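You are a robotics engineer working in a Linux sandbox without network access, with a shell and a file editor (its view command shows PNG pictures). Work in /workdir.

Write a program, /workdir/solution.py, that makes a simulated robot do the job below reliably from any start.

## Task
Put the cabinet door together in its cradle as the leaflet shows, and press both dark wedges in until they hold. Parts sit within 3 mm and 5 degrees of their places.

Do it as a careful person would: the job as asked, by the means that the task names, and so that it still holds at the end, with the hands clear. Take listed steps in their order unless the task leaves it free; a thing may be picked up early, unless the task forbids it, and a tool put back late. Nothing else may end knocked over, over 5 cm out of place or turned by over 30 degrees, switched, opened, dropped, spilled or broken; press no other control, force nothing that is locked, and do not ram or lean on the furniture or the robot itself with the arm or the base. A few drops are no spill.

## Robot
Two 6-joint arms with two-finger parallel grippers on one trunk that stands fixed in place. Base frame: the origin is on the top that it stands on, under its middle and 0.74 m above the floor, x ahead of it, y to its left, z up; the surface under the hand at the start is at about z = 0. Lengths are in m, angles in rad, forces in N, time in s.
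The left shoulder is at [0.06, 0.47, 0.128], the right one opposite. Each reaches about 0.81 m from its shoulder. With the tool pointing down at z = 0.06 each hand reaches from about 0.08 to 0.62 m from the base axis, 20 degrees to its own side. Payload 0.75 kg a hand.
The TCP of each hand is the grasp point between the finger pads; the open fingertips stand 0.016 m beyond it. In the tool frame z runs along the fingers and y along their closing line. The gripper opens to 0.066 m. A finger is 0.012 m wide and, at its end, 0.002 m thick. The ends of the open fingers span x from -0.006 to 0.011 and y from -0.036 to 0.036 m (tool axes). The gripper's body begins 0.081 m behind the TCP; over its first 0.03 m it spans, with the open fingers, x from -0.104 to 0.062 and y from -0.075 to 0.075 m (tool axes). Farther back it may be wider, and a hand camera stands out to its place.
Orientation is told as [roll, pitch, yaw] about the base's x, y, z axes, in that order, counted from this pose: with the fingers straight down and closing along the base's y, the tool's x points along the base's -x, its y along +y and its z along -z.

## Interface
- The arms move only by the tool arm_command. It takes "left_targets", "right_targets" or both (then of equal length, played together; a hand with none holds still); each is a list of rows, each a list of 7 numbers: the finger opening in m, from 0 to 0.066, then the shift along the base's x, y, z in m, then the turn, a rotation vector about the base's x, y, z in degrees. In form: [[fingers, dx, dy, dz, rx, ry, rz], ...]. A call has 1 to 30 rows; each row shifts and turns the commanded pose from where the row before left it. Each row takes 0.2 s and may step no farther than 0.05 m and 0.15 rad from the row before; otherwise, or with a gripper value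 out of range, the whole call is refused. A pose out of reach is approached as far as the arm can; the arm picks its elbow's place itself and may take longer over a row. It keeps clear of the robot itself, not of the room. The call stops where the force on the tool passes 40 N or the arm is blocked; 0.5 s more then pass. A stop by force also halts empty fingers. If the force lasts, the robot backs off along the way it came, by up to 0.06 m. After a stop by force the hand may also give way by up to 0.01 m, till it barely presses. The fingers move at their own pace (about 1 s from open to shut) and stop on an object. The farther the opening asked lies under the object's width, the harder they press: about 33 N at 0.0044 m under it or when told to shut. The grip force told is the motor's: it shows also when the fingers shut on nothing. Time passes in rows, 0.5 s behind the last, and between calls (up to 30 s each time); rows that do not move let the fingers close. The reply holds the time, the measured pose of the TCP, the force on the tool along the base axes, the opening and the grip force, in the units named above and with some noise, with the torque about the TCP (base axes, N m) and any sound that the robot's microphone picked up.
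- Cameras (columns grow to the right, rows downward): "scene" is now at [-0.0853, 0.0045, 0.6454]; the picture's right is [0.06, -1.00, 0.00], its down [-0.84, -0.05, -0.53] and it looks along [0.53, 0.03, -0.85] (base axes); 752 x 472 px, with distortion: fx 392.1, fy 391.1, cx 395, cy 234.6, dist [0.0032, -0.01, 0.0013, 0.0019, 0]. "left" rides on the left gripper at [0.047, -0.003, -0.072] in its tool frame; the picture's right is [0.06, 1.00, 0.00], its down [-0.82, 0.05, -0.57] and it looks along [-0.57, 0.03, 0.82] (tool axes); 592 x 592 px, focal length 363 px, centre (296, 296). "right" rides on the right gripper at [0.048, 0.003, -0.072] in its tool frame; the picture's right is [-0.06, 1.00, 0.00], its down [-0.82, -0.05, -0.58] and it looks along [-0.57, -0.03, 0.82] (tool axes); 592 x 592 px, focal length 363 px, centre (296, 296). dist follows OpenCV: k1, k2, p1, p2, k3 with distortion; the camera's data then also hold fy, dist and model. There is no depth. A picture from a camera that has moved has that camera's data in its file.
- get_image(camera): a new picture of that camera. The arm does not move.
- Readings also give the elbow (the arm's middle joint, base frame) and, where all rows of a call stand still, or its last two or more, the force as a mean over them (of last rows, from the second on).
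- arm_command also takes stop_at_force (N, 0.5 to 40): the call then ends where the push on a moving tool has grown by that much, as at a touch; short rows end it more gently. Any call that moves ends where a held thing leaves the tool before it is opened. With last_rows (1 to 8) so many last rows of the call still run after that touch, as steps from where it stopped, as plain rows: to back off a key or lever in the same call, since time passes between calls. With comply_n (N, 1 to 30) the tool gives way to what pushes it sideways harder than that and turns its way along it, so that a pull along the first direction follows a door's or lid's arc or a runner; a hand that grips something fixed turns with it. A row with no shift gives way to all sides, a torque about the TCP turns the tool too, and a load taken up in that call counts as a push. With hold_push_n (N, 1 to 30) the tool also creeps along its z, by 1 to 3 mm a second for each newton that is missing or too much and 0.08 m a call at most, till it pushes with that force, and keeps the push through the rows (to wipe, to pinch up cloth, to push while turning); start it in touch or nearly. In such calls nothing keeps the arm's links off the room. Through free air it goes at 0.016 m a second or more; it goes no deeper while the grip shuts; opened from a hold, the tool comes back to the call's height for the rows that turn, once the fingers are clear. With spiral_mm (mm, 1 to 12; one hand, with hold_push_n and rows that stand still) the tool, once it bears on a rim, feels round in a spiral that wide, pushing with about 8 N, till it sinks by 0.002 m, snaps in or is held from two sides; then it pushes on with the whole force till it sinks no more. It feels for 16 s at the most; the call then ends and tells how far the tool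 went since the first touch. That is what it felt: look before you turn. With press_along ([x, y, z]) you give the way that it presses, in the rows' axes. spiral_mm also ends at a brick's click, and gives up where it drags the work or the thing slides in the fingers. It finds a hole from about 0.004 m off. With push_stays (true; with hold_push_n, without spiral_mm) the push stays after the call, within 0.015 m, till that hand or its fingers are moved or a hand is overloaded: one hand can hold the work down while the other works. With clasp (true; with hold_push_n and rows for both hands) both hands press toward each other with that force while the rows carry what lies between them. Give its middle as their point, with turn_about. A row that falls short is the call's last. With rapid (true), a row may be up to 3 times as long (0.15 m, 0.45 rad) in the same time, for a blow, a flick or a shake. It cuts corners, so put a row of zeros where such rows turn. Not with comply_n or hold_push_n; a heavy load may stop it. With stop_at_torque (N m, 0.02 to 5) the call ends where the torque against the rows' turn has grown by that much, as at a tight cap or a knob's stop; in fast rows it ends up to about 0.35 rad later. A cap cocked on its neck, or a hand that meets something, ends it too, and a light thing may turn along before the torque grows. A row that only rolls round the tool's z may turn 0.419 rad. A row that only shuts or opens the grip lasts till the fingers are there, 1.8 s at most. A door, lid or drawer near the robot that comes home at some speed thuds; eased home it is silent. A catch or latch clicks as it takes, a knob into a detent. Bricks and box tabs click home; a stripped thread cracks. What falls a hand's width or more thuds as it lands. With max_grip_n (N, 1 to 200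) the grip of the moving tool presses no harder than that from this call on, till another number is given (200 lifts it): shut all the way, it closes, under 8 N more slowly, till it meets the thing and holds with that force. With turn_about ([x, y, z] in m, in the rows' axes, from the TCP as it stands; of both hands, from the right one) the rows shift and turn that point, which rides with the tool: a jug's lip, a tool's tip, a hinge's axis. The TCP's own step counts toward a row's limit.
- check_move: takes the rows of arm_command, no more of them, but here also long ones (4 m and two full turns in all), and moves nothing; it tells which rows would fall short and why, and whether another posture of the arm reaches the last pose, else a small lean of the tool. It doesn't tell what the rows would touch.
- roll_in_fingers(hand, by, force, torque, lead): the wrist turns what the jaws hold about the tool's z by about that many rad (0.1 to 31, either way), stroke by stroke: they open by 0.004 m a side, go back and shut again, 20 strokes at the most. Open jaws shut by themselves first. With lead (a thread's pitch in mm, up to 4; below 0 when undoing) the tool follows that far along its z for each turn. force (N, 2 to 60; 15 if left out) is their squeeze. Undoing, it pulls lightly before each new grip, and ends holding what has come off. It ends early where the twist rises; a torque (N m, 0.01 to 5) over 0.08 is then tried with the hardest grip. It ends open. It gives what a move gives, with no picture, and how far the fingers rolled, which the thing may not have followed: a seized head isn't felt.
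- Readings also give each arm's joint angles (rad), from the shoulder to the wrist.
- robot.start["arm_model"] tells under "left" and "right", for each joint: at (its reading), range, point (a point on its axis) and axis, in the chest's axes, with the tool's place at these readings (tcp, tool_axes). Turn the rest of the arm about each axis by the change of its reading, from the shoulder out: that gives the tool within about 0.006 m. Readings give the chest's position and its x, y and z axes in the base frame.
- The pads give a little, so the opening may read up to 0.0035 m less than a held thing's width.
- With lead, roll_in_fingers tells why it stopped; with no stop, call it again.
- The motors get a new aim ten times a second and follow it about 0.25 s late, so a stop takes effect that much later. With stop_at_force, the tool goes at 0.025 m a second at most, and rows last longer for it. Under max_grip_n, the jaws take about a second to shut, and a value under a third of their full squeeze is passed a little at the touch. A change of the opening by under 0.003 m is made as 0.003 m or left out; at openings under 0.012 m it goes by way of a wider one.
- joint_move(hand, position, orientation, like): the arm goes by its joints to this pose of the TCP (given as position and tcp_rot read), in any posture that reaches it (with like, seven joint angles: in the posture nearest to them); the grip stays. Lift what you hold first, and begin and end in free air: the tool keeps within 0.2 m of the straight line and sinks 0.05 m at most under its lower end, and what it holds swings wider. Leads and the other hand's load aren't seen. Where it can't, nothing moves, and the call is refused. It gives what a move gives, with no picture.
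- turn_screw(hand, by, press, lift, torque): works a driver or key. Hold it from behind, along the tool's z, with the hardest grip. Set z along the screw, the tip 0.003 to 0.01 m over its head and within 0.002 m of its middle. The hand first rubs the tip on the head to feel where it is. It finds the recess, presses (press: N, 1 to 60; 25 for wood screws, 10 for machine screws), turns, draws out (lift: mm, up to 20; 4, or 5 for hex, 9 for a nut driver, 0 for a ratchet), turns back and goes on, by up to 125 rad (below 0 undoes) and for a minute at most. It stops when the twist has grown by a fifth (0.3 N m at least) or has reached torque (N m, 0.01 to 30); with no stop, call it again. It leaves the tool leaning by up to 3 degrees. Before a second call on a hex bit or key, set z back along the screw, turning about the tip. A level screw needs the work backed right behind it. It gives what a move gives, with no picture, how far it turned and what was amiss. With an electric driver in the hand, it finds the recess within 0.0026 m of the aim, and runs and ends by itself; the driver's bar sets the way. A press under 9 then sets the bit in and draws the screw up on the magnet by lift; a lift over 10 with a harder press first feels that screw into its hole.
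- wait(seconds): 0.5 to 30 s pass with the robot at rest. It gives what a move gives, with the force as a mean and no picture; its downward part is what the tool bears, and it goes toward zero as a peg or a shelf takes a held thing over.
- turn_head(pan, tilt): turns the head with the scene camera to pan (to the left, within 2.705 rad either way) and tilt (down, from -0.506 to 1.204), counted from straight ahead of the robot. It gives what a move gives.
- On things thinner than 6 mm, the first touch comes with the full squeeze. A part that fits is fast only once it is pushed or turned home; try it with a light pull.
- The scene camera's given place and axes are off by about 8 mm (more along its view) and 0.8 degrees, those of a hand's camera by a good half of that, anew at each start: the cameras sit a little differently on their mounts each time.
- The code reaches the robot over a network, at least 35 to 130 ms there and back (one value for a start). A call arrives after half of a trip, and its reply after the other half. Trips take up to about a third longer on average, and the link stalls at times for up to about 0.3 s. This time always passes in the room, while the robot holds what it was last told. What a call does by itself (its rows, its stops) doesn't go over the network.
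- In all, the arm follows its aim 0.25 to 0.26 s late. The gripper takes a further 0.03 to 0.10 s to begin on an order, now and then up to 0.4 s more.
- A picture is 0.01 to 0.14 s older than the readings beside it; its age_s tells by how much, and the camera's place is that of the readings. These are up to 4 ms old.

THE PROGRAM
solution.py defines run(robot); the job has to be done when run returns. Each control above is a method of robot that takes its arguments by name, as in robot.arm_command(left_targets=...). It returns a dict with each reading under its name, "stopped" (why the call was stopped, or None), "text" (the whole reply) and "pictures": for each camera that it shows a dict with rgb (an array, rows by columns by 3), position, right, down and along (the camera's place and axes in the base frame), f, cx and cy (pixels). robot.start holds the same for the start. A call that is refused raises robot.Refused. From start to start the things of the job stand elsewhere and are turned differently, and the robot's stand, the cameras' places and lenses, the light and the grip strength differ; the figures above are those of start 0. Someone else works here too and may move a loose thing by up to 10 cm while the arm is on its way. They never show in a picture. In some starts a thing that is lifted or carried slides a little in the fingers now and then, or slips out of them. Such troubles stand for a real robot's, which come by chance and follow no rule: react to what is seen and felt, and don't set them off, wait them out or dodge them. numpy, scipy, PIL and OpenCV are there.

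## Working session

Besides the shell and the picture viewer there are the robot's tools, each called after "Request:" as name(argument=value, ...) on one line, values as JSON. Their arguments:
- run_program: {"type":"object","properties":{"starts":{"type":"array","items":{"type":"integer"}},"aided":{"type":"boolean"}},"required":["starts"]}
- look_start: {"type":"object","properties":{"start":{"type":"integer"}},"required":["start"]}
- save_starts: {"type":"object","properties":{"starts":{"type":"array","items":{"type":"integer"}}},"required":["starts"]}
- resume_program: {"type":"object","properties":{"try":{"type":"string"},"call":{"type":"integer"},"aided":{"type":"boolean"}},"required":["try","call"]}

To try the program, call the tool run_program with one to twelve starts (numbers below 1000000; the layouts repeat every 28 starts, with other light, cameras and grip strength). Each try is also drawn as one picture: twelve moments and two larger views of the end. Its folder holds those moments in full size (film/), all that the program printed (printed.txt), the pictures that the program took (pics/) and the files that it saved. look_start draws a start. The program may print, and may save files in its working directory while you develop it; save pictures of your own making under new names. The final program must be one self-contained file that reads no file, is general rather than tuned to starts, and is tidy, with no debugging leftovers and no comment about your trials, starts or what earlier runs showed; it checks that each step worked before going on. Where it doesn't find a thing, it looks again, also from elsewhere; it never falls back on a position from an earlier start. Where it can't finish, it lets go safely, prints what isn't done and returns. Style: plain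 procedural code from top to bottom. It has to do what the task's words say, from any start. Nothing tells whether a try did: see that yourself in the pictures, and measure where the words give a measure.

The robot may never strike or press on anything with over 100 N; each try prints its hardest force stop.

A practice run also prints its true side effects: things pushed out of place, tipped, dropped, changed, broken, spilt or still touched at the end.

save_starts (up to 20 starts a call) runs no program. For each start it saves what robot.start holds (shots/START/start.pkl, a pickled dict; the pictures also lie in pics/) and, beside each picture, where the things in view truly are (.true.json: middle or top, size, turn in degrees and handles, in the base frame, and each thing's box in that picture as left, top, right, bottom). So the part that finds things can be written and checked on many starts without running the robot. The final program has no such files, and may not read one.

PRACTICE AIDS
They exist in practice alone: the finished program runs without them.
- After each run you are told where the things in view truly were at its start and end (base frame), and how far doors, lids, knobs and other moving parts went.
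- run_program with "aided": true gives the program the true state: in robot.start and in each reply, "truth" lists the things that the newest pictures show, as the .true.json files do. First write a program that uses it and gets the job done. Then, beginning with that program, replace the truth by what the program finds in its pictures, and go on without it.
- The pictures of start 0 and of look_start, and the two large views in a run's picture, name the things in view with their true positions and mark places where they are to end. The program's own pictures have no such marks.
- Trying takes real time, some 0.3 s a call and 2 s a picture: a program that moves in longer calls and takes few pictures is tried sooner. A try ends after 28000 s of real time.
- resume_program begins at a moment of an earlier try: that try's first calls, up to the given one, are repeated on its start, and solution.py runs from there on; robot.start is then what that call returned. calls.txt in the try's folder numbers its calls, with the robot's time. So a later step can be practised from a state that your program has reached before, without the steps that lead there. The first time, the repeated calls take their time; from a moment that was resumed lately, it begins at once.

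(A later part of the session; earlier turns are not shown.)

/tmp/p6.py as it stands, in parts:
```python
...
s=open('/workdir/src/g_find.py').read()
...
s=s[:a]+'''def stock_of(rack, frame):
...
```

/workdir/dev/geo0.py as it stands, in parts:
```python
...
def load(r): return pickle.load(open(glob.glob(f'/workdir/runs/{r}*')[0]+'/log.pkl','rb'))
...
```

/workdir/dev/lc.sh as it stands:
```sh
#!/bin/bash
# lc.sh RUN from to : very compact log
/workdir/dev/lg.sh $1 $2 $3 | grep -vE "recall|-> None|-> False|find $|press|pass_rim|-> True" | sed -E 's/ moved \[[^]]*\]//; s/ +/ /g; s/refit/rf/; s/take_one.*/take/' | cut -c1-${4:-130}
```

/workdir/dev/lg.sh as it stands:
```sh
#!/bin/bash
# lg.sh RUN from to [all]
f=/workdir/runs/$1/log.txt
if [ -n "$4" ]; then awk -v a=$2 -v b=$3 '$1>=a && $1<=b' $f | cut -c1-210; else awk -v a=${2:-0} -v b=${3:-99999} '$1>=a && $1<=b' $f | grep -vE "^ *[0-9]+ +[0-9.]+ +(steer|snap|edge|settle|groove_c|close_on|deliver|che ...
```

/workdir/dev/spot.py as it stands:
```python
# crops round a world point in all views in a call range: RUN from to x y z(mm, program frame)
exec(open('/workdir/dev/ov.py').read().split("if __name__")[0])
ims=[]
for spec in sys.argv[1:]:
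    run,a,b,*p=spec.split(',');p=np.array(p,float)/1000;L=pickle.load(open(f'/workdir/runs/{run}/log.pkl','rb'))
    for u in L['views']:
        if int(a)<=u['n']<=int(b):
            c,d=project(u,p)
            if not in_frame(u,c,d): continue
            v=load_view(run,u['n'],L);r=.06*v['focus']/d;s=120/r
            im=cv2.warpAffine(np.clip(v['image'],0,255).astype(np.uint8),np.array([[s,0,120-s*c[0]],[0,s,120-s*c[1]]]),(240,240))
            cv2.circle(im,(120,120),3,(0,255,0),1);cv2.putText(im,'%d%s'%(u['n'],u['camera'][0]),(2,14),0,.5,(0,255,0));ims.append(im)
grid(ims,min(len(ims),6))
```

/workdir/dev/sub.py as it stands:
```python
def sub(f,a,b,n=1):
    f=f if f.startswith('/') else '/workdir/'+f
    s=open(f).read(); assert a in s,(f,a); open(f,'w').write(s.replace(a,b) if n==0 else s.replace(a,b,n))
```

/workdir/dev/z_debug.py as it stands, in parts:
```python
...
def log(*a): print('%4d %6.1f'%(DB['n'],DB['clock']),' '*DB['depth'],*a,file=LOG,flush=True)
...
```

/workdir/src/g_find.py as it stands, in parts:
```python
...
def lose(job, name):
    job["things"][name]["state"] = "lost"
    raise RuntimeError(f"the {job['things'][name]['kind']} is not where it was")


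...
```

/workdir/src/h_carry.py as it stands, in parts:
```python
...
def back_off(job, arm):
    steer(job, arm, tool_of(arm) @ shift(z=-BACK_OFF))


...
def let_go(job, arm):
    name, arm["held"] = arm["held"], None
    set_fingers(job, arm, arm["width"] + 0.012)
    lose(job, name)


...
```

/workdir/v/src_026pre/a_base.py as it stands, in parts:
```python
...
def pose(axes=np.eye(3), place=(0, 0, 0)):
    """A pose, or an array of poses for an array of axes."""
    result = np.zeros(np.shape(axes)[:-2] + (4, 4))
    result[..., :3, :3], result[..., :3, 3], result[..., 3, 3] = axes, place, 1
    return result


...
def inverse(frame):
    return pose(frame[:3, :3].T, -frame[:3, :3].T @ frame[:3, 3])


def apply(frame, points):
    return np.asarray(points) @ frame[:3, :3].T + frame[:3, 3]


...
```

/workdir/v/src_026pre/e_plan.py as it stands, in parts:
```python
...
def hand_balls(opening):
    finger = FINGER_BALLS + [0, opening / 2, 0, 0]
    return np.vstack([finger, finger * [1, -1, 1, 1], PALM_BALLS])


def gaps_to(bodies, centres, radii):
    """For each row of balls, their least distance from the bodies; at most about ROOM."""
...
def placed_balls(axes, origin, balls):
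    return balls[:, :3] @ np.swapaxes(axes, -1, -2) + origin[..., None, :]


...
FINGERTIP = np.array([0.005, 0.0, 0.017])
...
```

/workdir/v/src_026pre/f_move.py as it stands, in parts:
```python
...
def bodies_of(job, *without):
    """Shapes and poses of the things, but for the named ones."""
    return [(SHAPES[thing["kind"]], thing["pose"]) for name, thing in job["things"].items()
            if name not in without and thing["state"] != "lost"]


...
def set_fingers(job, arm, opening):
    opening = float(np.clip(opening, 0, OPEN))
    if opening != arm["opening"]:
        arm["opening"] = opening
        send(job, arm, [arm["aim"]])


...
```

```bash
cd /workdir; export OMP_NUM_THREADS=1 OPENBLAS_NUM_THREADS=1; python - <<'E'
exec(open('dev/sub.py').read())
sub('src/h_carry.py','''    name, arm["held"] = arm["held"], None
    set_fingers(job, arm, arm["width"] + 0.012)
    lose(job, name)
''','''    """Gives up the hold on a part that the hand can get no farther with."""
    name, arm["held"] = arm["held"], None
    job["things"][name].update(state="lost", tumbled=True)
    set_fingers(job, arm, arm["width"] + 0.016)
    back_off(job, arm)
    lose(job, name)
''')
E
cat dev/build.sh; dev/fk.sh "0" "22" 2>&1 | tail -5; dev/build.sh dbg "TROUBLES=14;RANDOM=9"; cp -r src v/src_026
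```

```text
#!/bin/bash
# build.sh            -> clean solution.py ; build.sh dbg [extra python line] -> with debug layer
cd /workdir
cat src/[a-z]_*.py > solution.py
if [ "$1" = dbg ]; then echo "" >> solution.py; echo "RESUME=None;RANDOM=0;WRONG={};TROUBLES=8;DROP={};STOP_AFTER=None;$2" >> solution.py; cat dev/z_debug.py >> solution.py; fi
python -c "import ast;ast.parse(open('solution.py').read())" && wc -l solution.py
0 [0.315 0.03 ] L(0.1) [end 0.1] L(0.5) [mid 0.1] L(1.8) <14 R> [end 0.0] R(0.5) [pan 0.2] v14 R(1.7) <13 L> [pan 0.0] v4 L(0.0) [upp 0.0] R(0.3) [wed 0.0] v6 L(0.9) [wed 0.0] v4 R(0.3) [wed 0.0] v6 |43
22 [ 0.315 -0.071] L(0.0) [end 0.0] L(1.0) <30 R> [end 0.0] L(0.5) [mid 0.1] R(0.2) [pan 0.1] v10 R(2.1) <14 L> [pan 0.4] v12 R(0.0) [upp 0.0] R(0.3) [wed 0.0] v4 R(0.4) [wed 0.0] v4 |42
2683 solution.py
```

Request:
run_program(starts=[142,143,144,145,146,147,148,149,150,151,152,153])

```text
start 142: the program ran to its end; ended at 1134 s after 1045 calls; force stops 0; side effects: none; picture: runs/026_start142/film.png
truly, at the start (base frame, m): upper stile middle [0.195, -0.024, 0.023], turned 69.0 degrees; end rail middle [0.4, 0.162, 0.01], turned 160.0 degrees; middle rail middle [0.472, 0.24, 0.01], turned 9.0 degrees; end rail middle [0.16, 0.282, 0.01], turned 57.0 degrees; raised panel middle [0.334, -0.3, 0.074], turned -90.0 degrees; raised panel middle [0.398, -0.3, 0.074], turned -90.0 degrees; dark wedge middle [0.25, -0.258, 0.028], turned -90.0 degrees; dark wedge middle [0.25, -0.302, 0.028], turned -90.0 degrees; lower stile middle [0.315, 0.03, 0.035], turned -90.0 degrees; door leaflet middle [0.664, -0.02, 0.133], turned -85.0 degrees
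truly, at the end (base frame, m): upper stile middle [0.315, 0.031, 0.2], turned 90.0 degrees; end rail middle [0.315, 0.18, 0.117], turned -90.0 degrees; middle rail middle [0.315, 0.03, 0.117], turned 90.0 degrees; end rail middle [0.315, -0.12, 0.117], turned 90.0 degrees; raised panel middle [0.315, -0.045, 0.116], turned -90.0 degrees; raised panel middle [0.315, 0.106, 0.116], turned -90.0 degrees; dark wedge middle [0.315, -0.138, 0.216], turned -90.0 degrees; dark wedge middle [0.315, 0.2, 0.216], turned -91.0 degrees
Trouble: the fingers did not get hold of the end rail.
Trouble: the end rail has shifted.
Trouble: test drop.
Trouble: test drop.
The door is together and both wedges hold.
calls 1037 clock 1133 real 1579 cpu 117

start 143: the program ran to its end; ended at 919 s after 879 calls; force stops 0; side effects: none; picture: runs/026_start143/film.png
truly, at the start (base frame, m): upper stile middle [0.153, 0.011, 0.023], turned 104.0 degrees; end rail middle [0.428, 0.005, 0.01], turned 103.0 degrees; middle rail middle [0.317, 0.14, 0.032], turned -134.0 degrees; end rail middle [0.392, 0.118, 0.01], turned 46.0 degrees; raised panel middle [0.284, -0.35, 0.074], turned -90.0 degrees; raised panel middle [0.348, -0.35, 0.074], turned -90.0 degrees; dark wedge middle [0.2, -0.308, 0.028], turned -90.0 degrees; dark wedge middle [0.2, -0.352, 0.028], turned -90.0 degrees; lower stile middle [0.265, -0.02, 0.035], turned -90.0 degrees; door leaflet middle [0.629, -0.025, 0.133], turned -89.0 degrees
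truly, at the end (base frame, m): upper stile middle [0.265, -0.02, 0.2], turned -90.0 degrees; end rail middle [0.265, 0.13, 0.117], turned -90.0 degrees; middle rail middle [0.265, -0.02, 0.117], turned 90.0 degrees; end rail middle [0.265, -0.17, 0.117], turned 90.0 degrees; raised panel middle [0.265, -0.095, 0.116], turned -90.0 degrees; raised panel middle [0.265, 0.055, 0.116], turned -90.0 degrees; dark wedge middle [0.265, -0.189, 0.216], turned 89.0 degrees; dark wedge middle [0.265, 0.149, 0.216], turned 90.0 degrees
Trouble: test drop.
Trouble: test drop.
The door is together and both wedges hold.
calls 868 clock 919 real 1299 cpu 99

start 144: the program ran to its end; ended at 984 s after 892 calls; force stops 0; side effects: none; picture: runs/026_start144/film.png
truly, at the start (base frame, m): upper stile middle [0.179, 0.075, 0.023], turned 84.0 degrees; end rail middle [0.451, 0.088, 0.01], turned 142.0 degrees; middle rail middle [0.439, 0.183, 0.01], turned 137.0 degrees; end rail middle [0.418, 0.121, 0.03], turned -11.0 degrees; raised panel middle [0.334, -0.35, 0.074], turned -90.0 degrees; raised panel middle [0.398, -0.35, 0.074], turned -90.0 degrees; dark wedge middle [0.25, -0.308, 0.028], turned -90.0 degrees; dark wedge middle [0.25, -0.352, 0.028], turned -90.0 degrees; lower stile middle [0.315, -0.02, 0.035], turned -90.0 degrees; door leaflet middle [0.655, -0.042, 0.133], turned -88.0 degrees
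truly, at the end (base frame, m): upper stile middle [0.315, -0.02, 0.2], turned 90.0 degrees; end rail middle [0.315, 0.13, 0.117], turned -90.0 degrees; middle rail middle [0.315, -0.02, 0.117], turned 90.0 degrees; end rail middle [0.315, -0.17, 0.117], turned 90.0 degrees; raised panel middle [0.315, -0.095, 0.116], turned -90.0 degrees; raised panel middle [0.315, 0.055, 0.116], turned -90.0 degrees; dark wedge middle [0.315, -0.189, 0.216], turned -90.0 degrees; dark wedge middle [0.315, 0.149, 0.216], turned 90.0 degrees
Trouble: test drop.
Trouble: test drop.
The door is together and both wedges hold.
calls 883 clock 984 real 1431 cpu 124

start 145: the program ran to its end; ended at 1077 s after 1032 calls; force stops 0; side effects: none; picture: runs/026_start145/film.png
truly, at the start (base frame, m): upper stile middle [0.487, -0.116, 0.023], turned 99.0 degrees; end rail middle [0.503, 0.244, 0.01], turned -54.0 degrees; middle rail middle [0.461, 0.276, 0.01], turned -50.0 degrees; end rail middle [0.492, 0.083, 0.01], turned -152.0 degrees; raised panel middle [0.334, -0.3, 0.074], turned -90.0 degrees; raised panel middle [0.398, -0.3, 0.074], turned -90.0 degrees; dark wedge middle [0.25, -0.258, 0.028], turned -90.0 degrees; dark wedge middle [0.25, -0.302, 0.028], turned -90.0 degrees; lower stile middle [0.315, 0.03, 0.035], turned -90.0 degrees; door leaflet middle [0.673, 0.061, 0.133], turned -97.0 degrees
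truly, at the end (base frame, m): upper stile middle [0.315, 0.03, 0.2], turned 90.0 degrees; end rail middle [0.315, -0.12, 0.117], turned 90.0 degrees; middle rail middle [0.315, 0.03, 0.117], turned -90.0 degrees; end rail middle [0.315, 0.18, 0.117], turned -90.0 degrees; raised panel middle [0.315, -0.046, 0.116], turned -90.0 degrees; raised panel middle [0.315, 0.105, 0.116], turned 90.0 degrees; dark wedge middle [0.316, -0.139, 0.216], turned 90.0 degrees; dark wedge middle [0.314, 0.199, 0.216], turned -90.0 degrees
Trouble: the panel slipped out of the hand.
Trouble: a move was stopped: stopped (right hand): the held thing left the tool; the commanded pose is now the measured one.
Trouble: the upper stile slipped out of the hand.
Trouble: test drop.
Trouble: test drop.
The door is together and both wedges hold.
calls 1024 clock 1077 real 1500 cpu 111

start 146: the program ran to its end; ended at 1106 s after 1022 calls; force stops 0; side effects: none; picture: runs/026_start146/film.png
truly, at the start (base frame, m): upper stile middle [0.164, -0.016, 0.023], turned -86.0 degrees; end rail middle [0.446, 0.212, 0.01], turned 148.0 degrees; middle rail middle [0.279, 0.386, 0.01], turned 71.0 degrees; end rail middle [0.419, 0.056, 0.01], turned -50.0 degrees; raised panel middle [0.284, -0.35, 0.074], turned -90.0 degrees; raised panel middle [0.348, -0.35, 0.074], turned -90.0 degrees; dark wedge middle [0.2, -0.308, 0.028], turned -90.0 degrees; dark wedge middle [0.2, -0.352, 0.028], turned -90.0 degrees; lower stile middle [0.265, -0.02, 0.035], turned -90.0 degrees; door leaflet middle [0.645, -0.035, 0.133], turned -90.0 degrees
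truly, at the end (base frame, m): upper stile middle [0.265, -0.02, 0.2], turned -90.0 degrees; end rail middle [0.265, -0.17, 0.117], turned 90.0 degrees; middle rail middle [0.265, -0.02, 0.117], turned 90.0 degrees; end rail middle [0.265, 0.13, 0.117], turned -90.0 degrees; raised panel middle [0.265, -0.095, 0.116], turned -90.0 degrees; raised panel middle [0.265, 0.055, 0.116], turned 90.0 degrees; dark wedge middle [0.265, 0.149, 0.216], turned 88.0 degrees; dark wedge middle [0.265, -0.189, 0.216], turned -90.0 degrees
Trouble: test drop.
Trouble: test drop.
Trouble: the wedge slipped out of the hand.
The door is together and both wedges hold.
calls 1012 clock 1106 real 1543 cpu 152

start 147: the program ran to its end; ended at 1200 s after 1004 calls; force stops 0; side effects: none; picture: runs/026_start147/film.png
truly, at the start (base frame, m): upper stile middle [0.088, 0.009, 0.023], turned -85.0 degrees; end rail middle [0.444, 0.182, 0.01], turned -65.0 degrees; middle rail middle [0.253, 0.361, 0.01], turned -83.0 degrees; end rail middle [0.336, 0.23, 0.01], turned 89.0 degrees; raised panel middle [0.234, -0.35, 0.074], turned -90.0 degrees; raised panel middle [0.298, -0.35, 0.074], turned -90.0 degrees; dark wedge middle [0.15, -0.308, 0.028], turned -90.0 degrees; dark wedge middle [0.15, -0.352, 0.028], turned -90.0 degrees; lower stile middle [0.215, -0.02, 0.035], turned -90.0 degrees; door leaflet middle [0.527, -0.146, 0.133], turned -73.0 degrees
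truly, at the end (base frame, m): upper stile middle [0.215, -0.02, 0.2], turned -90.0 degrees; end rail middle [0.215, 0.13, 0.117], turned -90.0 degrees; middle rail middle [0.215, -0.02, 0.117], turned -90.0 degrees; end rail middle [0.215, -0.17, 0.117], turned 90.0 degrees; raised panel middle [0.215, -0.095, 0.116], turned 90.0 degrees; raised panel middle [0.215, 0.054, 0.116], turned 90.0 degrees; dark wedge middle [0.215, -0.189, 0.216], turned 89.0 degrees; dark wedge middle [0.215, 0.149, 0.216], turned -90.0 degrees
Trouble: test drop.
Trouble: test drop.
Trouble: the fingers did not get hold of the wedge.
The door is together and both wedges hold.
calls 996 clock 1200 real 1740 cpu 185

start 148: the program ran to its end; ended at 1269 s after 1158 calls; force stops 0; side effects: none; picture: runs/026_start148/film.png
truly, at the start (base frame, m): upper stile middle [0.375, -0.099, 0.023], turned -103.0 degrees; end rail middle [0.039, 0.219, 0.01], turned 126.0 degrees; middle rail middle [0.394, 0.434, 0.01], turned 105.0 degrees; end rail middle [0.401, 0.211, 0.01], turned -148.0 degrees; raised panel middle [0.234, -0.3, 0.074], turned -90.0 degrees; raised panel middle [0.298, -0.3, 0.074], turned -90.0 degrees; dark wedge middle [0.15, -0.258, 0.028], turned -90.0 degrees; dark wedge middle [0.15, -0.302, 0.028], turned -90.0 degrees; lower stile middle [0.215, 0.03, 0.035], turned -90.0 degrees; door leaflet middle [0.586, 0.042, 0.133], turned -90.0 degrees
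truly, at the end (base frame, m): upper stile middle [0.215, 0.03, 0.2], turned -90.0 degrees; end rail middle [0.215, 0.18, 0.117], turned -90.0 degrees; middle rail middle [0.215, 0.03, 0.117], turned 90.0 degrees; end rail middle [0.215, -0.12, 0.117], turned 90.0 degrees; raised panel middle [0.215, -0.046, 0.116], turned -90.0 degrees; raised panel middle [0.215, 0.104, 0.116], turned -90.0 degrees; dark wedge middle [0.215, 0.199, 0.216], turned -91.0 degrees; dark wedge middle [0.215, -0.14, 0.216], turned 88.0 degrees
Trouble: the upper stile slipped out of the hand.
Trouble: test drop.
Trouble: test drop.
Trouble: the fingers did not get hold of the wedge.
The door is together and both wedges hold.
calls 1140 clock 1269 real 1688 cpu 144

start 149: the program ran to its end; ended at 1537 s after 1258 calls; force stops 0; side effects: none; picture: runs/026_start149/film.png
truly, at the start (base frame, m): upper stile middle [0.172, 0.078, 0.023], turned -117.0 degrees; end rail middle [0.569, 0.335, 0.01], turned 67.0 degrees; middle rail middle [0.427, 0.044, 0.023], turned -105.0 degrees; end rail middle [0.467, 0.208, 0.01], turned 29.0 degrees; raised panel middle [0.334, -0.3, 0.074], turned -90.0 degrees; raised panel middle [0.398, -0.3, 0.074], turned -90.0 degrees; dark wedge middle [0.25, -0.258, 0.028], turned -90.0 degrees; dark wedge middle [0.25, -0.302, 0.028], turned -90.0 degrees; lower stile middle [0.315, 0.03, 0.035], turned -90.0 degrees; door leaflet middle [0.568, -0.106, 0.133], turned -87.0 degrees
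truly, at the end (base frame, m): upper stile middle [0.315, 0.031, 0.2], turned 90.0 degrees; end rail middle [0.315, -0.119, 0.117], turned 90.0 degrees; middle rail middle [0.315, 0.031, 0.117], turned -89.0 degrees; end rail middle [0.315, 0.181, 0.117], turned -90.0 degrees; raised panel middle [0.315, -0.045, 0.116], turned -90.0 degrees; raised panel middle [0.315, 0.106, 0.116], turned -90.0 degrees; dark wedge middle [0.315, 0.2, 0.216], turned 90.0 degrees; dark wedge middle [0.315, -0.138, 0.216], turned 90.0 degrees
Trouble: test drop.
Trouble: test drop.
Trouble: the wedge is not where it was.
Trouble: the wedge is not where it was.
The door is together and both wedges hold.
calls 1251 clock 1537 real 2207 cpu 278

start 150: the program ran to its end; ended at 1267 s after 1166 calls; force stops 0; side effects: none; picture: runs/026_start150/film.png
truly, at the start (base frame, m): upper stile middle [0.133, 0.105, 0.023], turned -95.0 degrees; end rail middle [0.405, 0.165, 0.023], turned -44.0 degrees; middle rail middle [0.415, 0.284, 0.01], turned 152.0 degrees; end rail middle [0.392, 0.097, 0.01], turned 48.0 degrees; raised panel middle [0.234, -0.3, 0.074], turned -90.0 degrees; raised panel middle [0.298, -0.3, 0.074], turned -90.0 degrees; dark wedge middle [0.15, -0.258, 0.028], turned -90.0 degrees; dark wedge middle [0.15, -0.302, 0.028], turned -90.0 degrees; lower stile middle [0.215, 0.03, 0.035], turned -90.0 degrees; door leaflet middle [0.584, 0.03, 0.133], turned -90.0 degrees
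truly, at the end (base frame, m): upper stile middle [0.215, 0.031, 0.2], turned -90.0 degrees; end rail middle [0.215, -0.12, 0.117], turned 90.0 degrees; middle rail middle [0.215, 0.03, 0.117], turned -90.0 degrees; end rail middle [0.215, 0.18, 0.117], turned -90.0 degrees; raised panel middle [0.215, -0.045, 0.116], turned -90.0 degrees; raised panel middle [0.215, 0.105, 0.116], turned 90.0 degrees; dark wedge middle [0.215, 0.2, 0.216], turned 90.0 degrees; dark wedge middle [0.215, -0.138, 0.216], turned -90.0 degrees
Trouble: test drop.
Trouble: test drop.
Trouble: the wedge is not where it was.
Trouble: the wedge is not where it was.
The door is together and both wedges hold.
calls 1159 clock 1267 real 1805 cpu 194

start 151: the program ran to its end; ended at 1890 s after 1552 calls; force stops 0; side effects: none; picture: runs/026_start151/film.png
truly, at the start (base frame, m): upper stile middle [0.174, 0.004, 0.023], turned 103.0 degrees; end rail middle [0.479, 0.112, 0.01], turned -89.0 degrees; middle rail middle [0.558, 0.389, 0.01], turned 25.0 degrees; end rail middle [0.475, 0.397, 0.01], turned 177.0 degrees; raised panel middle [0.334, -0.3, 0.074], turned -90.0 degrees; raised panel middle [0.398, -0.3, 0.074], turned -90.0 degrees; dark wedge middle [0.25, -0.258, 0.028], turned -90.0 degrees; dark wedge middle [0.25, -0.302, 0.028], turned -90.0 degrees; lower stile middle [0.315, 0.03, 0.035], turned -90.0 degrees; door leaflet middle [0.686, 0.035, 0.133], turned -90.0 degrees
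truly, at the end (base frame, m): upper stile middle [0.315, 0.03, 0.2], turned -90.0 degrees; end rail middle [0.315, 0.18, 0.117], turned -90.0 degrees; middle rail middle [0.315, 0.03, 0.117], turned -90.0 degrees; end rail middle [0.315, -0.12, 0.117], turned 90.0 degrees; raised panel middle [0.315, -0.046, 0.116], turned -90.0 degrees; raised panel middle [0.315, 0.105, 0.116], turned -90.0 degrees; dark wedge middle [0.321, -0.212, 0.005], turned 36.0 degrees; dark wedge middle [0.315, 0.199, 0.216], turned -89.0 degrees; lower stile middle [0.315, 0.03, 0.035], turned -90.0 degrees
Trouble: the end rail doesn't go in.
Trouble: the end rail is not where it was.
Trouble: test drop.
Trouble: test drop.
Trouble: the wedge lies where the fingers can't take it.
Trouble: the wedge lies where the fingers can't take it.
Trouble: the wedge lies where the fingers can't take it.
Trouble: the wedge is not where it was.
Trouble: the wedge lies where the fingers can't take it.
Trouble: the wedge lies where the fingers can't take it.
Trouble: the wedge lies where the fingers can't take it.
Trouble: the wedge lies where the fingers can't take it.
Trouble: the wedge lies where the fingers can't take it.
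Trouble: the wedge lies where the fingers can't take it.
stop: the wedge lies where the fingers can't take it
calls 1545 clock 1890 real 2412 cpu 264

start 152: the program ran to its end; ended at 1053 s after 979 calls; force stops 0; side effects: none; picture: runs/026_start152/film.png
truly, at the start (base frame, m): upper stile middle [0.235, -0.039, 0.023], turned -90.0 degrees; end rail middle [0.165, 0.043, 0.01], turned -167.0 degrees; middle rail middle [0.09, 0.159, 0.01], turned -47.0 degrees; end rail middle [0.377, 0.126, 0.023], turned -86.0 degrees; raised panel middle [0.334, -0.35, 0.074], turned -90.0 degrees; raised panel middle [0.398, -0.35, 0.074], turned -90.0 degrees; dark wedge middle [0.25, -0.308, 0.028], turned -90.0 degrees; dark wedge middle [0.25, -0.352, 0.028], turned -90.0 degrees
truly, at the end (base frame, m): upper stile middle [0.315, -0.02, 0.2], turned -90.0 degrees; end rail middle [0.315, 0.13, 0.117], turned -90.0 degrees; middle rail middle [0.315, -0.02, 0.117], turned 90.0 degrees; end rail middle [0.315, -0.17, 0.117], turned 90.0 degrees; raised panel middle [0.315, -0.096, 0.116], turned -90.0 degrees; raised panel middle [0.315, 0.054, 0.116], turned 90.0 degrees; dark wedge middle [0.315, -0.189, 0.216], turned 91.0 degrees; dark wedge middle [0.315, 0.149, 0.216], turned 90.0 degrees
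Trouble: test drop.
Trouble: test drop.
Trouble: the wedge is not where it was.
Trouble: the wedge has shifted.
The door is together and both wedges hold.
calls 970 clock 1053 real 1525 cpu 170

start 153: the program ran to its end; ended at 1091 s after 1019 calls; force stops 0; side effects: none; picture: runs/026_start153/film.png
truly, at the start (base frame, m): upper stile middle [0.134, 0.068, 0.023], turned -76.0 degrees; end rail middle [0.424, 0.067, 0.01], turned 28.0 degrees; middle rail middle [0.49, 0.321, 0.01], turned 137.0 degrees; end rail middle [0.334, 0.459, 0.01], turned -112.0 degrees; raised panel middle [0.334, -0.3, 0.074], turned -90.0 degrees; raised panel middle [0.398, -0.3, 0.074], turned -90.0 degrees; dark wedge middle [0.25, -0.258, 0.028], turned -90.0 degrees; dark wedge middle [0.25, -0.302, 0.028], turned -90.0 degrees; lower stile middle [0.315, 0.03, 0.035], turned -90.0 degrees; door leaflet middle [0.67, 0.167, 0.133], turned -83.0 degrees
truly, at the end (base frame, m): upper stile middle [0.315, 0.03, 0.2], turned -90.0 degrees; end rail middle [0.315, -0.12, 0.117], turned 90.0 degrees; middle rail middle [0.315, 0.03, 0.117], turned 90.0 degrees; end rail middle [0.315, 0.18, 0.117], turned -90.0 degrees; raised panel middle [0.315, -0.045, 0.116], turned -90.0 degrees; raised panel middle [0.315, 0.106, 0.116], turned 90.0 degrees; dark wedge middle [0.315, -0.139, 0.216], turned 89.0 degrees; dark wedge middle [0.315, 0.199, 0.216], turned -90.0 degrees
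Trouble: the rail is not where it was.
Trouble: test drop.
Trouble: test drop.
The door is together and both wedges hold.
calls 1006 clock 1091 real 1486 cpu 111
```

```bash
cd /workdir; export OMP_NUM_THREADS=1 OPENBLAS_NUM_THREADS=1; dev/lc.sh 026_start151 780 1150 150 | head -70; ls runs/026_start151/ck_* | tail -22 | tr '\n' ' '; cat dev/ftw.py
```

```text
782 wiggle 123.9
783 -> [125.45 124.64]
786 rf panel 2 1 785:s0.81 w0.45 n152 seat [-0.6 -0.5 125.1|4.2 -0.0 0.0]
793 rf panel 2 1 792:s0.82 w0.46 n182 seat [0.4 1.4 131.3|-0.1 0.2 0.2]
800 rf panel 2 1 799:s0.81 w0.45 n188 seat [-0.4 0.4 132.7|-0.3 -0.0 0.1]
802 wiggle 124.6
803 -> [127.94 127.05]
806 rf panel 2 1 805:s0.87 w0.47 n171 seat [0.8 0.0 127.4|-1.6 -0.5 0.3]
815 rf panel 2 1 814:s0.88 w0.48 n180 seat [-0.3 0.3 132.3|-0.4 -0.3 0.1]
817 wiggle 124.0
818 -> [126.13 125.57]
821 rf panel 2 1 820:s0.82 w0.45 n153 seat [-0.8 0.5 125.9|3.5 0.1 -0.2]
830 rf panel 2 1 829:s0.88 w0.47 n183 seat [0.9 1.1 133.6|-0.5 -0.2 0.1]
835 rf panel 2 1 834:s0.90 w0.45 n172 seat [0.8 -2.7 122.0|0.6 0.7 0.0]
851 rf panel 2 1 850:s0.89 w0.46 n32 seat [0.1 -1.2 21.7|0.0 -0.2 0.0]
860 rf panel 2 1 858:s0.91 w0.48 n143 seat [0.6 -0.4 -0.5|0.1 0.7 0.1]
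868 take
868 pick upper stile left clx ap[ 0. 0.3 -1. ] pin[ 0 0 14] cost 0.0
875 rf upper stile 1 874:s0.89 w0.79 n33 875:s0.93 w0.78 n78 [169.92 -2.17 22. ]
885 -> width 0.0196
889 rf upper stile 1 888:s0.93 w0.77 n39 889:s0.85 w0.60 n52 [169.52 -1.44 82.1 ]
889 put upper stile left seat [311.41 25.67 199.5 ] cost 0.0
901 rf upper stile 1 899:s0.90 w0.64 n37 897:s0.89 w0.69 n132 seat [-0.3 -0.2 54.2|0.3 -0.2 -0.1]
908 rf upper stile 1 907:s0.95 w0.70 n127 seat [0.1 -0.0 48.1|0.2 -0.3 0.1]
910 wiggle 39.0
911 -> [37.21 36.1 ]
914 rf upper stile 1 913:s0.88 w0.70 n118 seat [0.8 -2.7 36.6|0.2 -0.4 -0.1]
916 wiggle 29.9
917 -> [28.11 28.92]
920 rf upper stile 1 919:s0.90 w0.70 n112 seat [1.3 -1.4 28.6|1.0 -0.1 0.2]
928 rf upper stile 1 927:s0.95 w0.77 n101 seat [0.2 -0.1 -0.1|0.0 -0.2 0.1]
934 rf upper stile 1 932:s0.84 w0.71 n155 seat [0.1 0.1 -0.6|0.0 0.0 -0.1]
940 take
940 pick wedge 1 right clx ap[ 0. 0.1 -1. ] pin[ 0 0 14] cost 0.3
947 rf wedge 1 1 946:s0.00 w0.00 n0 947:s0.90 w0.76 n45 [ 248.44 -262.67 27.67]
957 -> width 0.0063
961 rf wedge 1 0 960:s0.00 w0.00 n0 [ 248.02 -263.19 68.41]
961 put wedge 1 right seat [ 312.56 -142.82 215.5 ] cost 0.0
964 TEST DROP
965 TEXT heard: thud
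965 TROUBLE test drop
980 find wedge
980 -> score 0.74 s0.56 w0.29 n52 [ 306.13 -223.4 24.28]
986 find wedge
986 -> score 0.74 s0.74 w0.45 n97 [ 316.22 -213.28 4.14]
988 take
988 pick wedge 2 right clx ap[ 0. 0.1 -1. ] pin[ 0 0 14] cost 0.3
994 rf wedge 2 1 993:s0.00 w0.00 n0 994:s0.89 w0.77 n35 [ 248.7 -307.04 28.06]
1004 -> width 0.0063
1008 rf wedge 2 0 1007:s0.00 w0.00 n0 [ 247.34 -307.63 71.53]
1008 put wedge 2 right seat [ 312.56 -142.82 215.5 ] cost 0.0
1021 rf wedge 2 1 1017:s0.83 w0.51 n49 seat [-0.1 0.6 41.2|0.2 0.3 -0.2]
1021 TEST DROP
1022 TROUBLE test drop
1039 -> placed
1039 pick wedge 2 left clx ap[ 0. 0.8 -0.6] pin[ 0 0 19] cost 1.0
1045 rf wedge 2 1 1044:s0.00 w0.00 n0 1045:s0.75 w0.69 n21 seat [0.3 1.0 1.4|0.1 -0.5 0.3]
1055 -> width 0.0063
1059 rf wedge 2 1 1058:s0.75 w0.69 n17 seat [0.1 2.4 45.0|-0.2 -0.4 -0.2]
1059 put wedge 2 left seat [310.26 194.17 215.5 ] cost 0.0
1072 rf wedge 2 1 1068:s0.80 w0.65 n41 seat [-0.3 2.4 38.3|0.7 0.3 -0.1]
1080 rf wedge 2 1 1079:s0.81 w0.65 n40 seat [-0.4 0.6 34.6|-0.4 -0.3 -0.1]
1087 rf wedge 2 1 1086:s0.74 w0.62 n16 seat [0.6 -0.4 12.3|0.8 0.2 0.0]
1094 rf wedge 2 1 1092:s0.89 w0.74 n63 seat [0.4 -0.2 1.6|0.1 0.0 -0.0]
1094 push_home wedge 2
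1108 rf wedge 2 1 1105:s0.77 w0.62 n67 seat [0.9 -0.6 3.8|0.2 0.1 0.0]
1108 feel_down 
1113 -> [310.78 193.58 240.21]
1114 TEXT heard: snap
1124 rf wedge 2 1 1122:s0.74 w0.58 n58 seat [0.7 -0.7 2.8|0.3 0.1 -0.0]
runs/026_start151/ck_0860.pkl runs/026_start151/ck_0889.pkl runs/026_start151/ck_0934.pkl runs/026_start151/ck_0961.pkl runs/026_start151/ck_0965.pkl runs/026_start151/ck_1008.pkl runs/026_start151/ck_1022.pkl runs/026_start151/ck_1059.pkl runs/026_start151/ck_1094.pkl runs/026_start151/ck_1124.pkl runs/026_start151/ck_1154.pkl runs/026_start151/ck_1207.pkl runs/026_start151/ck_1243.pkl runs/026_start151/ck_1269.pkl runs/026_start151/ck_1287.pkl runs/026_start151/ck_1323.pkl runs/026_start151/ck_1352.pkl runs/026_start151/ck_1411.pkl runs/026_start151/ck_1447.pkl runs/026_start151/ck_1482.pkl runs/026_start151/ck_1513.pkl runs/026_start151/ck_1545.pkl # offline: share of fallen-wedge poses with a plan. python dev/ftw.py n seed
import sys;N,SEED=int(sys.argv[1]),int(sys.argv[2])
exec(open('/workdir/dev/fake.py').read().split("if __name__")[0])
rng=np.random.default_rng(SEED);cnt={'pick':0,'tweeze':0,'none':0}
for it in range(N):
    st=int(rng.choice([1,6,14,7,20,22,5,12]));t0=time.time()
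    R=Fake(st);job=begin(R);job['jig'],job['things']=layout(st);th=job['things']
    for t in th.values(): t.update(tries=0,misses=0,moves=0,pushes=0,puts=0,fast=False,tumbled=False)
    for a in job['arms'].values(): R.q[a['hand']]=PARKED.copy();read_arm(a,R.reply());a['aim']=PARKED.copy()
    name=['wedge 1','wedge 2'][it%2]
    for n in sum(STEPS,[]):
        if n==name: break
        if n not in th: th[n]=dict(th['rail 1'])
        s=seats_for(job,th[n]['kind'])[0];th[n].update(pose=s,seat=s,state='placed',fast=True)
    t=th[name];shape=SHAPES['wedge'];home=t['pose'][:3,3].copy()
    while True:
        rest=[turn(y=np.pi/2),turn(y=-np.pi/2),turn(x=np.pi/2+.0624),turn(x=-np.pi/2-.0624)][rng.integers(4)]
        T=turn(z=rng.uniform(-np.pi,np.pi))@rest
        T[:3,3]=home+[.03,.03,0]+rng.normal(size=3)*.06;T[2,3]=-(T[2,:3]@np.vstack(shape['solids']).T).min()
        P=apply(T,shape['points']);g=gaps_to(bodies_of(job,name)+POLE+[base_of(a) for a in job['arms'].values()],P[None],np.zeros(len(P)))[0]
        if 0<g<.012 and P[:,1].min()>-.57: break
    t.update(pose=T)
    p=plan_pick(job,name);t1=time.time();q=None if p else plan_tweeze(job,name)
    cnt['pick' if p else 'tweeze' if q else 'none']+=1
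    L=inverse(job['jig'])@T
    if not p:
        s=''
        if q:
            G=T@q['grasp'];s='%s %.1f w%.0f o%.0f z%s tip%s sl%.0f'%(q['arm']['hand'][0],q['cost'],q['width']*1000,q['opening']*1000,G[:3,2].round(1),(apply(q['grasp'],FINGERTIP)*1000).round(),np.degrees(length(difference(q['grasp'],q['hold'])[3:])))
        print(st,name[-1],(L[:2,3]*1000).round(),'dir %.0f gap %.0f'%(np.degrees(np.arctan2(L[1,2],L[0,2]))%180,g*1000),s or 'NONE','%.1fs'%(time.time()-t1),flush=True)
print(cnt)
```

```bash
cd /workdir; export OMP_NUM_THREADS=1 OPENBLAS_NUM_THREADS=1; cat > dev/gap.py <<'E'
exec(open('/workdir/dev/ov.py').read().split("if __name__")[0])
job=pickle.load(open('/workdir/runs/026_start151/ck_1124.pkl','rb'));name='wedge 1';th=job['things'][name];rng=job['rng']
print(inverse(job['jig'])@th['pose']);bodies=bodies_of(job,name)
def score(tools,op):
    b=hand_balls(op);p=placed_balls(tools[:,:3,:3],tools[:,:3,3],b)
    return np.minimum(gaps_to(bodies,p,b[:,3]),(p[...,2]-b[:,3]).min(1))
# shut fingertips on top of the wedge, any orientation
n=200000
for along in (-.02,-.01,0,.01,.02):
    spot=apply(th['pose'],[0,0,along])+[0,0,.004]
    R=Rotation.from_quat(rng.normal(size=(20000,4))).as_matrix();R=R[R[:,2,2]<-.3]
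    tools=pose(R,spot-R@FINGERTIP);s=score(tools,0);k=s.argmax();print('shut',along,'%.1f'%(s[k]*1000),tools[k][:3,2].round(2),tools[k][:3,1].round(2),(s>.001).sum())
    tools=pose(R,spot-R@(FINGERTIP+[0,.034,0]));s=score(tools,.066);k=s.argmax();print('one ',along,'%.1f'%(s[k]*1000),tools[k][:3,2].round(2),tools[k][:3,1].round(2),(s>.001).sum())
E
python dev/gap.py; python dev/spot.py 026_start151,1124,1154,0.317,-0.214,0.005
```

```text
[[-0.657 -0.046  0.752  0.003]
 [ 0.754 -0.045  0.656 -0.239]
 [ 0.004  0.998  0.065  0.004]
 [ 0.     0.     0.     1.   ]]
shut -0.02 6.1 [ 0.44 -0.02 -0.9 ] [ 0.84 -0.34  0.42] 501
one  -0.02 6.3 [ 0.64 -0.11 -0.76] [-0.74 -0.32 -0.58] 178
shut -0.01 5.4 [ 0.79 -0.06 -0.61] [ 0.05  1.   -0.02] 232
one  -0.01 6.5 [ 0.13 -0.1  -0.99] [ 0.37  0.93 -0.05] 85
shut 0 4.3 [ 0.77  0.1  -0.63] [-0.1   0.99  0.03] 73
one  0 5.7 [ 0.06 -0.01 -1.  ] [0.42 0.91 0.02] 47
shut 0.01 2.9 [ 0.5   0.15 -0.86] [-0.26  0.97  0.02] 6
one  0.01 2.9 [ 0.79  0.27 -0.55] [-0.46 -0.33 -0.82] 9
shut 0.02 0.6 [ 0.46  0.26 -0.85] [ 0.27 -0.95 -0.15] 0
one  0.02 0.8 [ 0.61  0.43 -0.66] [-0.78  0.2  -0.59] 0
```

View /workdir/v/a.png

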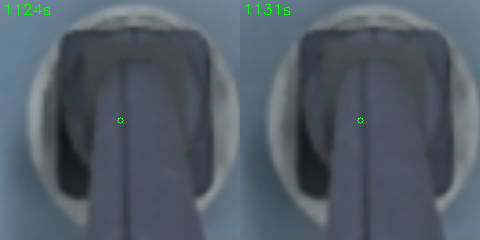

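```bash
cd /workdir; export OMP_NUM_THREADS=1 OPENBLAS_NUM_THREADS=1; grep -c "drag wedge" runs/026_start*/log.txt | grep -v ":0"; dev/lc.sh 026_start149 690 1300 140 | grep -v "rf wedge . 1.*seat \[-\?[0-9]\.[0-9] " | head -90
```

```text
runs/026_start149/log.txt:2
runs/026_start151/log.txt:11
696 rf wedge 2 1 691:s0.89 w0.48 n71 seat [35.7 137.8 -212.5|81.3 59.3 -77.7]
696 plan_tweeze wedge 2
708 rf wedge 1 1 700:s0.84 w0.44 n151 seat [77.2 32.3 -211.2|79.4 48.7 -55.1]
708 plan_tweeze wedge 1
708 -> w48 o61 cost -4.7
708 pick wedge 1 right clz ap[ 0.9 -0.5 -0. ] pin[-3 4 0] cost -4.7
714 rf wedge 1 1 713:s0.00 w0.00 n0 714:s0.92 w0.51 n50 seat [77.3 32.2 -211.8|80.1 42.9 -51.2]
724 -> width 0.0469
728 rf wedge 1 0 727:s0.00 w0.00 n0 seat [76.5 36.1 -170.8|83.9 41.9 -52.1]
728 set_down 
734 TROUBLE the wedge is not where it was
751 -> loose
753 take
767 rf wedge 1 1 758:s0.97 w0.63 n121 seat [184.5 84.7 -212.7|122.1 11.5 -122.6]
767 pick wedge 1 right cly ap[ 0.9 -0. -0.4] pin[-6 0 14] cost 1.9
774 rf wedge 1 1 773:s0.78 w0.43 n15 774:s0.94 w0.52 n47 seat [184.4 84.0 -212.7|122.1 11.3 -122.8]
784 -> width 0.0102
788 rf wedge 1 1 787:s0.80 w0.55 n17 seat [183.5 85.3 -169.7|122.0 11.6 -122.0]
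788 put wedge 1 right seat [ 306.54 -132.15 215.5 ] cost 0.1
827 pick wedge 1 left clx ap[ 0. 0.8 -0.6] pin[ 0 0 19] cost 0.8
843 -> width 0.0063
847 put wedge 1 left seat [301.71 204.82 215.5 ] cost 0.0
883 push_home wedge 1
897 feel_down 
900 -> [301.61 204.36 240.4 ]
901 TEXT heard: snap
917 take
917 plan_tweeze wedge 2
917 drag wedge 2
920 feel_down 
924 -> [ 273.61 -270.54 6.19]
943 find wedge
943 -> score 0.92 s0.65 w0.50 n28 [ 266.24 -250.83 21.68]
945 take
964 rf wedge 2 -1 949:s0.32 w0.22 n101 seat [42.0 118.1 -193.8|82.6 -131.2 -48.6]
964 TROUBLE the wedge is not where it was
980 find wedge
980 -> score 0.95 s0.87 w0.55 n59 [ 273.63 -277.13 2.6 ]
982 take
989 rf wedge 2 1 986:s0.93 w0.57 n88 seat [35.2 144.4 -212.4|81.5 60.8 -80.5]
989 plan_tweeze wedge 2
989 drag wedge 2
992 feel_down 
1001 -> [ 274.28 -277.15 5.79]
1021 find wedge
1021 -> score 1.05 s0.82 w0.56 n65 [ 279.41 -298.17 2.82]
1023 take
1032 rf wedge 2 1 1027:s0.95 w0.61 n75 seat [29.7 165.9 -212.3|86.2 57.1 -87.4]
1032 plan_tweeze wedge 2
1032 -> w48 o61 cost -4.0
1032 pick wedge 2 right clz ap[ 0.9 -0.4 0. ] pin[-6 1 0] cost -4.0
1040 rf wedge 2 1 1039:s0.00 w0.00 n0 1040:s0.91 w0.70 n30 seat [29.8 165.8 -212.3|86.1 57.1 -87.4]
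1050 -> width 0.0469
1054 rf wedge 2 0 1053:s0.00 w0.00 n0 seat [28.0 169.8 -170.5|84.4 59.7 -85.2]
1054 set_down 
1065 rf wedge 2 1 1064:s0.91 w0.78 n44 1065:s0.00 w0.00 n0 seat [117.3 25.2 -212.1|50.1 78.6 -51.2]
1070 take
1081 rf wedge 2 1 1075:s0.91 w0.62 n107 seat [117.4 25.4 -212.0|51.5 79.1 -51.8]
1081 pick wedge 2 right cly ap[ 0.8 -0. -0.6] pin[-7 0 14] cost 1.7
1088 rf wedge 2 1 1087:s0.00 w0.00 n0 1088:s0.93 w0.53 n43 seat [117.3 25.2 -213.0|51.2 79.0 -51.7]
1098 -> width 0.0102
1102 rf wedge 2 0 1101:s0.00 w0.00 n0 seat [120.5 25.4 -171.7|51.1 79.1 -51.4]
1102 put wedge 2 right seat [ 306.54 -132.15 215.5 ] cost 0.1
1126 wiggle 25.9
1127 -> [30.66]
1131 wiggle 25.6
1132 -> [30.08]
1136 wiggle 25.8
1137 -> [30.23]
1141 wiggle 25.8
1142 -> [30.95]
1146 wiggle 26.1
1147 -> [30.51]
1161 wiggle 27.7
1162 -> [31.27]
1166 wiggle 26.1
1167 -> [30.67]
1171 wiggle 25.9
1172 -> [30.86]
1176 wiggle 26.0
1177 -> [30.5]
1181 wiggle 25.9
1182 -> [31.06]
1195 wiggle 27.1
1196 -> [30.81]
1200 wiggle 25.9
1201 -> [25.44]
1215 push_home wedge 2
1230 feel_down 
1233 -> [ 307.05 -132.84 240.62]
```

```bash
cd /workdir; dev/lc.sh 026_start149 1102 1216 140; python dev/ov.py 026_start149 "wedge 2" 1123 1124 1129 1139 1158 1198
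```

```text
1102 rf wedge 2 0 1101:s0.00 w0.00 n0 seat [120.5 25.4 -171.7|51.1 79.1 -51.4]
1102 put wedge 2 right seat [ 306.54 -132.15 215.5 ] cost 0.1
1115 rf wedge 2 1 1111:s0.86 w0.66 n47 seat [0.3 0.3 39.5|0.8 0.5 0.4]
1123 rf wedge 2 1 1122:s0.84 w0.66 n48 seat [-0.7 -1.4 38.0|-0.3 0.1 0.1]
1126 wiggle 25.9
1127 -> [30.66]
1130 rf wedge 2 1 1129:s0.88 w0.69 n48 seat [-1.3 0.3 30.6|-0.6 0.4 -0.1]
1131 wiggle 25.6
1132 -> [30.08]
1135 rf wedge 2 1 1134:s0.82 w0.67 n48 seat [-1.7 -0.4 30.8|-0.7 -0.6 -0.1]
1136 wiggle 25.8
1137 -> [30.23]
1140 rf wedge 2 1 1139:s0.83 w0.67 n49 seat [-0.5 0.2 30.8|-0.7 -0.3 -0.1]
1141 wiggle 25.8
1142 -> [30.95]
1145 rf wedge 2 1 1144:s0.86 w0.68 n48 seat [-2.9 0.1 31.1|-0.3 0.1 0.1]
1146 wiggle 26.1
1147 -> [30.51]
1150 rf wedge 2 1 1149:s0.94 w0.70 n48 seat [0.4 1.5 30.9|1.4 -1.6 0.1]
1160 rf wedge 2 1 1159:s0.92 w0.69 n47 seat [1.6 0.3 32.7|-0.3 -0.5 -0.2]
1161 wiggle 27.7
1162 -> [31.27]
1165 rf wedge 2 1 1164:s0.92 w0.70 n48 seat [-2.7 0.6 31.1|0.2 0.4 0.2]
1166 wiggle 26.1
1167 -> [30.67]
1170 rf wedge 2 1 1169:s0.88 w0.68 n48 seat [-1.5 0.7 30.9|-0.2 0.3 -0.3]
1171 wiggle 25.9
1172 -> [30.86]
1175 rf wedge 2 1 1174:s0.92 w0.69 n48 seat [-1.3 0.3 31.0|-0.2 0.2 -0.1]
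1176 wiggle 26.0
1177 -> [30.5]
1180 rf wedge 2 1 1179:s0.92 w0.68 n48 seat [-1.0 0.9 30.9|-0.4 0.5 0.0]
1181 wiggle 25.9
1182 -> [31.06]
1185 rf wedge 2 1 1184:s0.88 w0.67 n48 seat [-1.5 0.5 30.9|-0.4 0.2 -0.3]
1194 rf wedge 2 1 1193:s0.90 w0.69 n48 seat [0.1 -0.2 32.1|0.1 -0.3 0.0]
1195 wiggle 27.1
1196 -> [30.81]
1199 rf wedge 2 1 1198:s0.92 w0.68 n48 seat [-1.8 0.6 30.9|-0.4 0.1 0.1]
1200 wiggle 25.9
1201 -> [25.44]
1204 rf wedge 2 1 1203:s0.87 w0.71 n42 seat [-0.4 -1.6 25.6|-0.0 0.3 0.1]
1208 rf wedge 2 1 1207:s0.87 w0.72 n36 seat [-0.4 0.8 18.3|0.4 -0.4 -0.3]
1215 rf wedge 2 1 1213:s0.81 w0.73 n33 seat [-0.2 0.1 1.2|0.1 -0.0 0.0]
1215 push_home wedge 2Traceback (most recent call last):
  File "/workdir/dev/ov.py", line 15, in <module>
    v=load_view(run,n,L);job={'things':v['things']}
  File "/workdir/dev/ov.py", line 6, in load_view
    v=dict([v for v in L['views'] if v['n']==n][0])
           ~~~~~~~~~~~~~~~~~~~~~~~~~~~~~~~~~~~~^^^
IndexError: list index out of range
```

View /workdir/v/a.png

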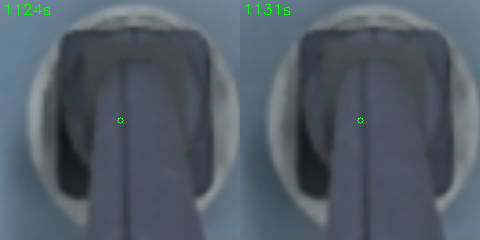

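```bash
cd /workdir; cat > dev/stat.py <<'E'
import glob,sys,collections,re
D=collections.defaultdict(list)
for f in sorted(sum([glob.glob(f'/workdir/runs/{r}_start*/log.txt') for r in sys.argv[1:]],[])):
    cur=None
    for l in open(f):
        w=l.split()
        if len(w)<3: continue
        if w[2]=='put': cur=[w[3],f.split('/')[3],w[0],0];D[w[3]].append(cur)
        if w[2]=='wiggle' and cur: cur[3]+=1
for k,x in D.items():
    print(k,sorted(collections.Counter(c[3] for c in x).items()),[(c[1][1:3]+c[1][9:],c[2],c[3]) for c in x if c[3]>=7])
E
python dev/stat.py 022 023 025 026; cat runs/02[2356]_start*/printed.txt | grep Trouble | sed -E 's/\(.*//; s/at [0-9]+ N.*//' | sort | uniq -c | sort -rn | head -30
```

```text
rail [(0, 120), (1, 18), (2, 2), (3, 2), (7, 1), (15, 1)] [('23114', '284', 7), ('26151', '189', 15)]
panel [(0, 68), (1, 25), (2, 3), (3, 1), (6, 1)] []
upper [(0, 43), (1, 5), (2, 3), (3, 1), (6, 1)] []
wedge [(0, 150), (1, 14), (2, 3), (5, 2), (12, 1)] [('26149', '1102', 12)]
     76 Trouble: the wedge lies where the fingers can't take it.
     70 Trouble: test drop.
     40 Trouble: the wedge is not where it was.
     19 Trouble: the rail can't be found.
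     15 Trouble: the fingers did not get hold of the wedge.
      8 Trouble: a move was stopped: stopped 
      7 Trouble: the wedge slipped out of the hand.
      5 Trouble: the wedge has shifted.
      5 Trouble: the rail is not where it was.
      4 Trouble: the upper stile slipped out of the hand.
      4 Trouble: the rail slipped out of the hand.
      3 Trouble: the upper stile can't be made out in the hand.
      3 Trouble: the fingers did not get hold of the rail.
      3 Trouble: a move was stopped: stopped in row 9 
      3 Trouble: a move was stopped: stopped in row 3 
      2 Trouble: a move was stopped: stopped in row 7 
      1 Trouble: the upper stile is not where it was.
      1 Trouble: the upper stile has shifted.
      1 Trouble: the right arm can't follow a straight line here.
      1 Trouble: the rail has shifted.
      1 Trouble: the panel slipped out of the hand.
      1 Trouble: the panel is not where it was.
      1 Trouble: the panel has turned too far in the hand.
      1 Trouble: the middle rail slipped out of the hand.
      1 Trouble: the left arm can't follow a straight line here.
      1 Trouble: the fingers did not get hold of the end rail.
      1 Trouble: the end rail is not where it was.
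      1 Trouble: the end rail has shifted.
      1 Trouble: the end rail doesn't go in.
      1 Trouble: a move was stopped: stopped in row 8 
```

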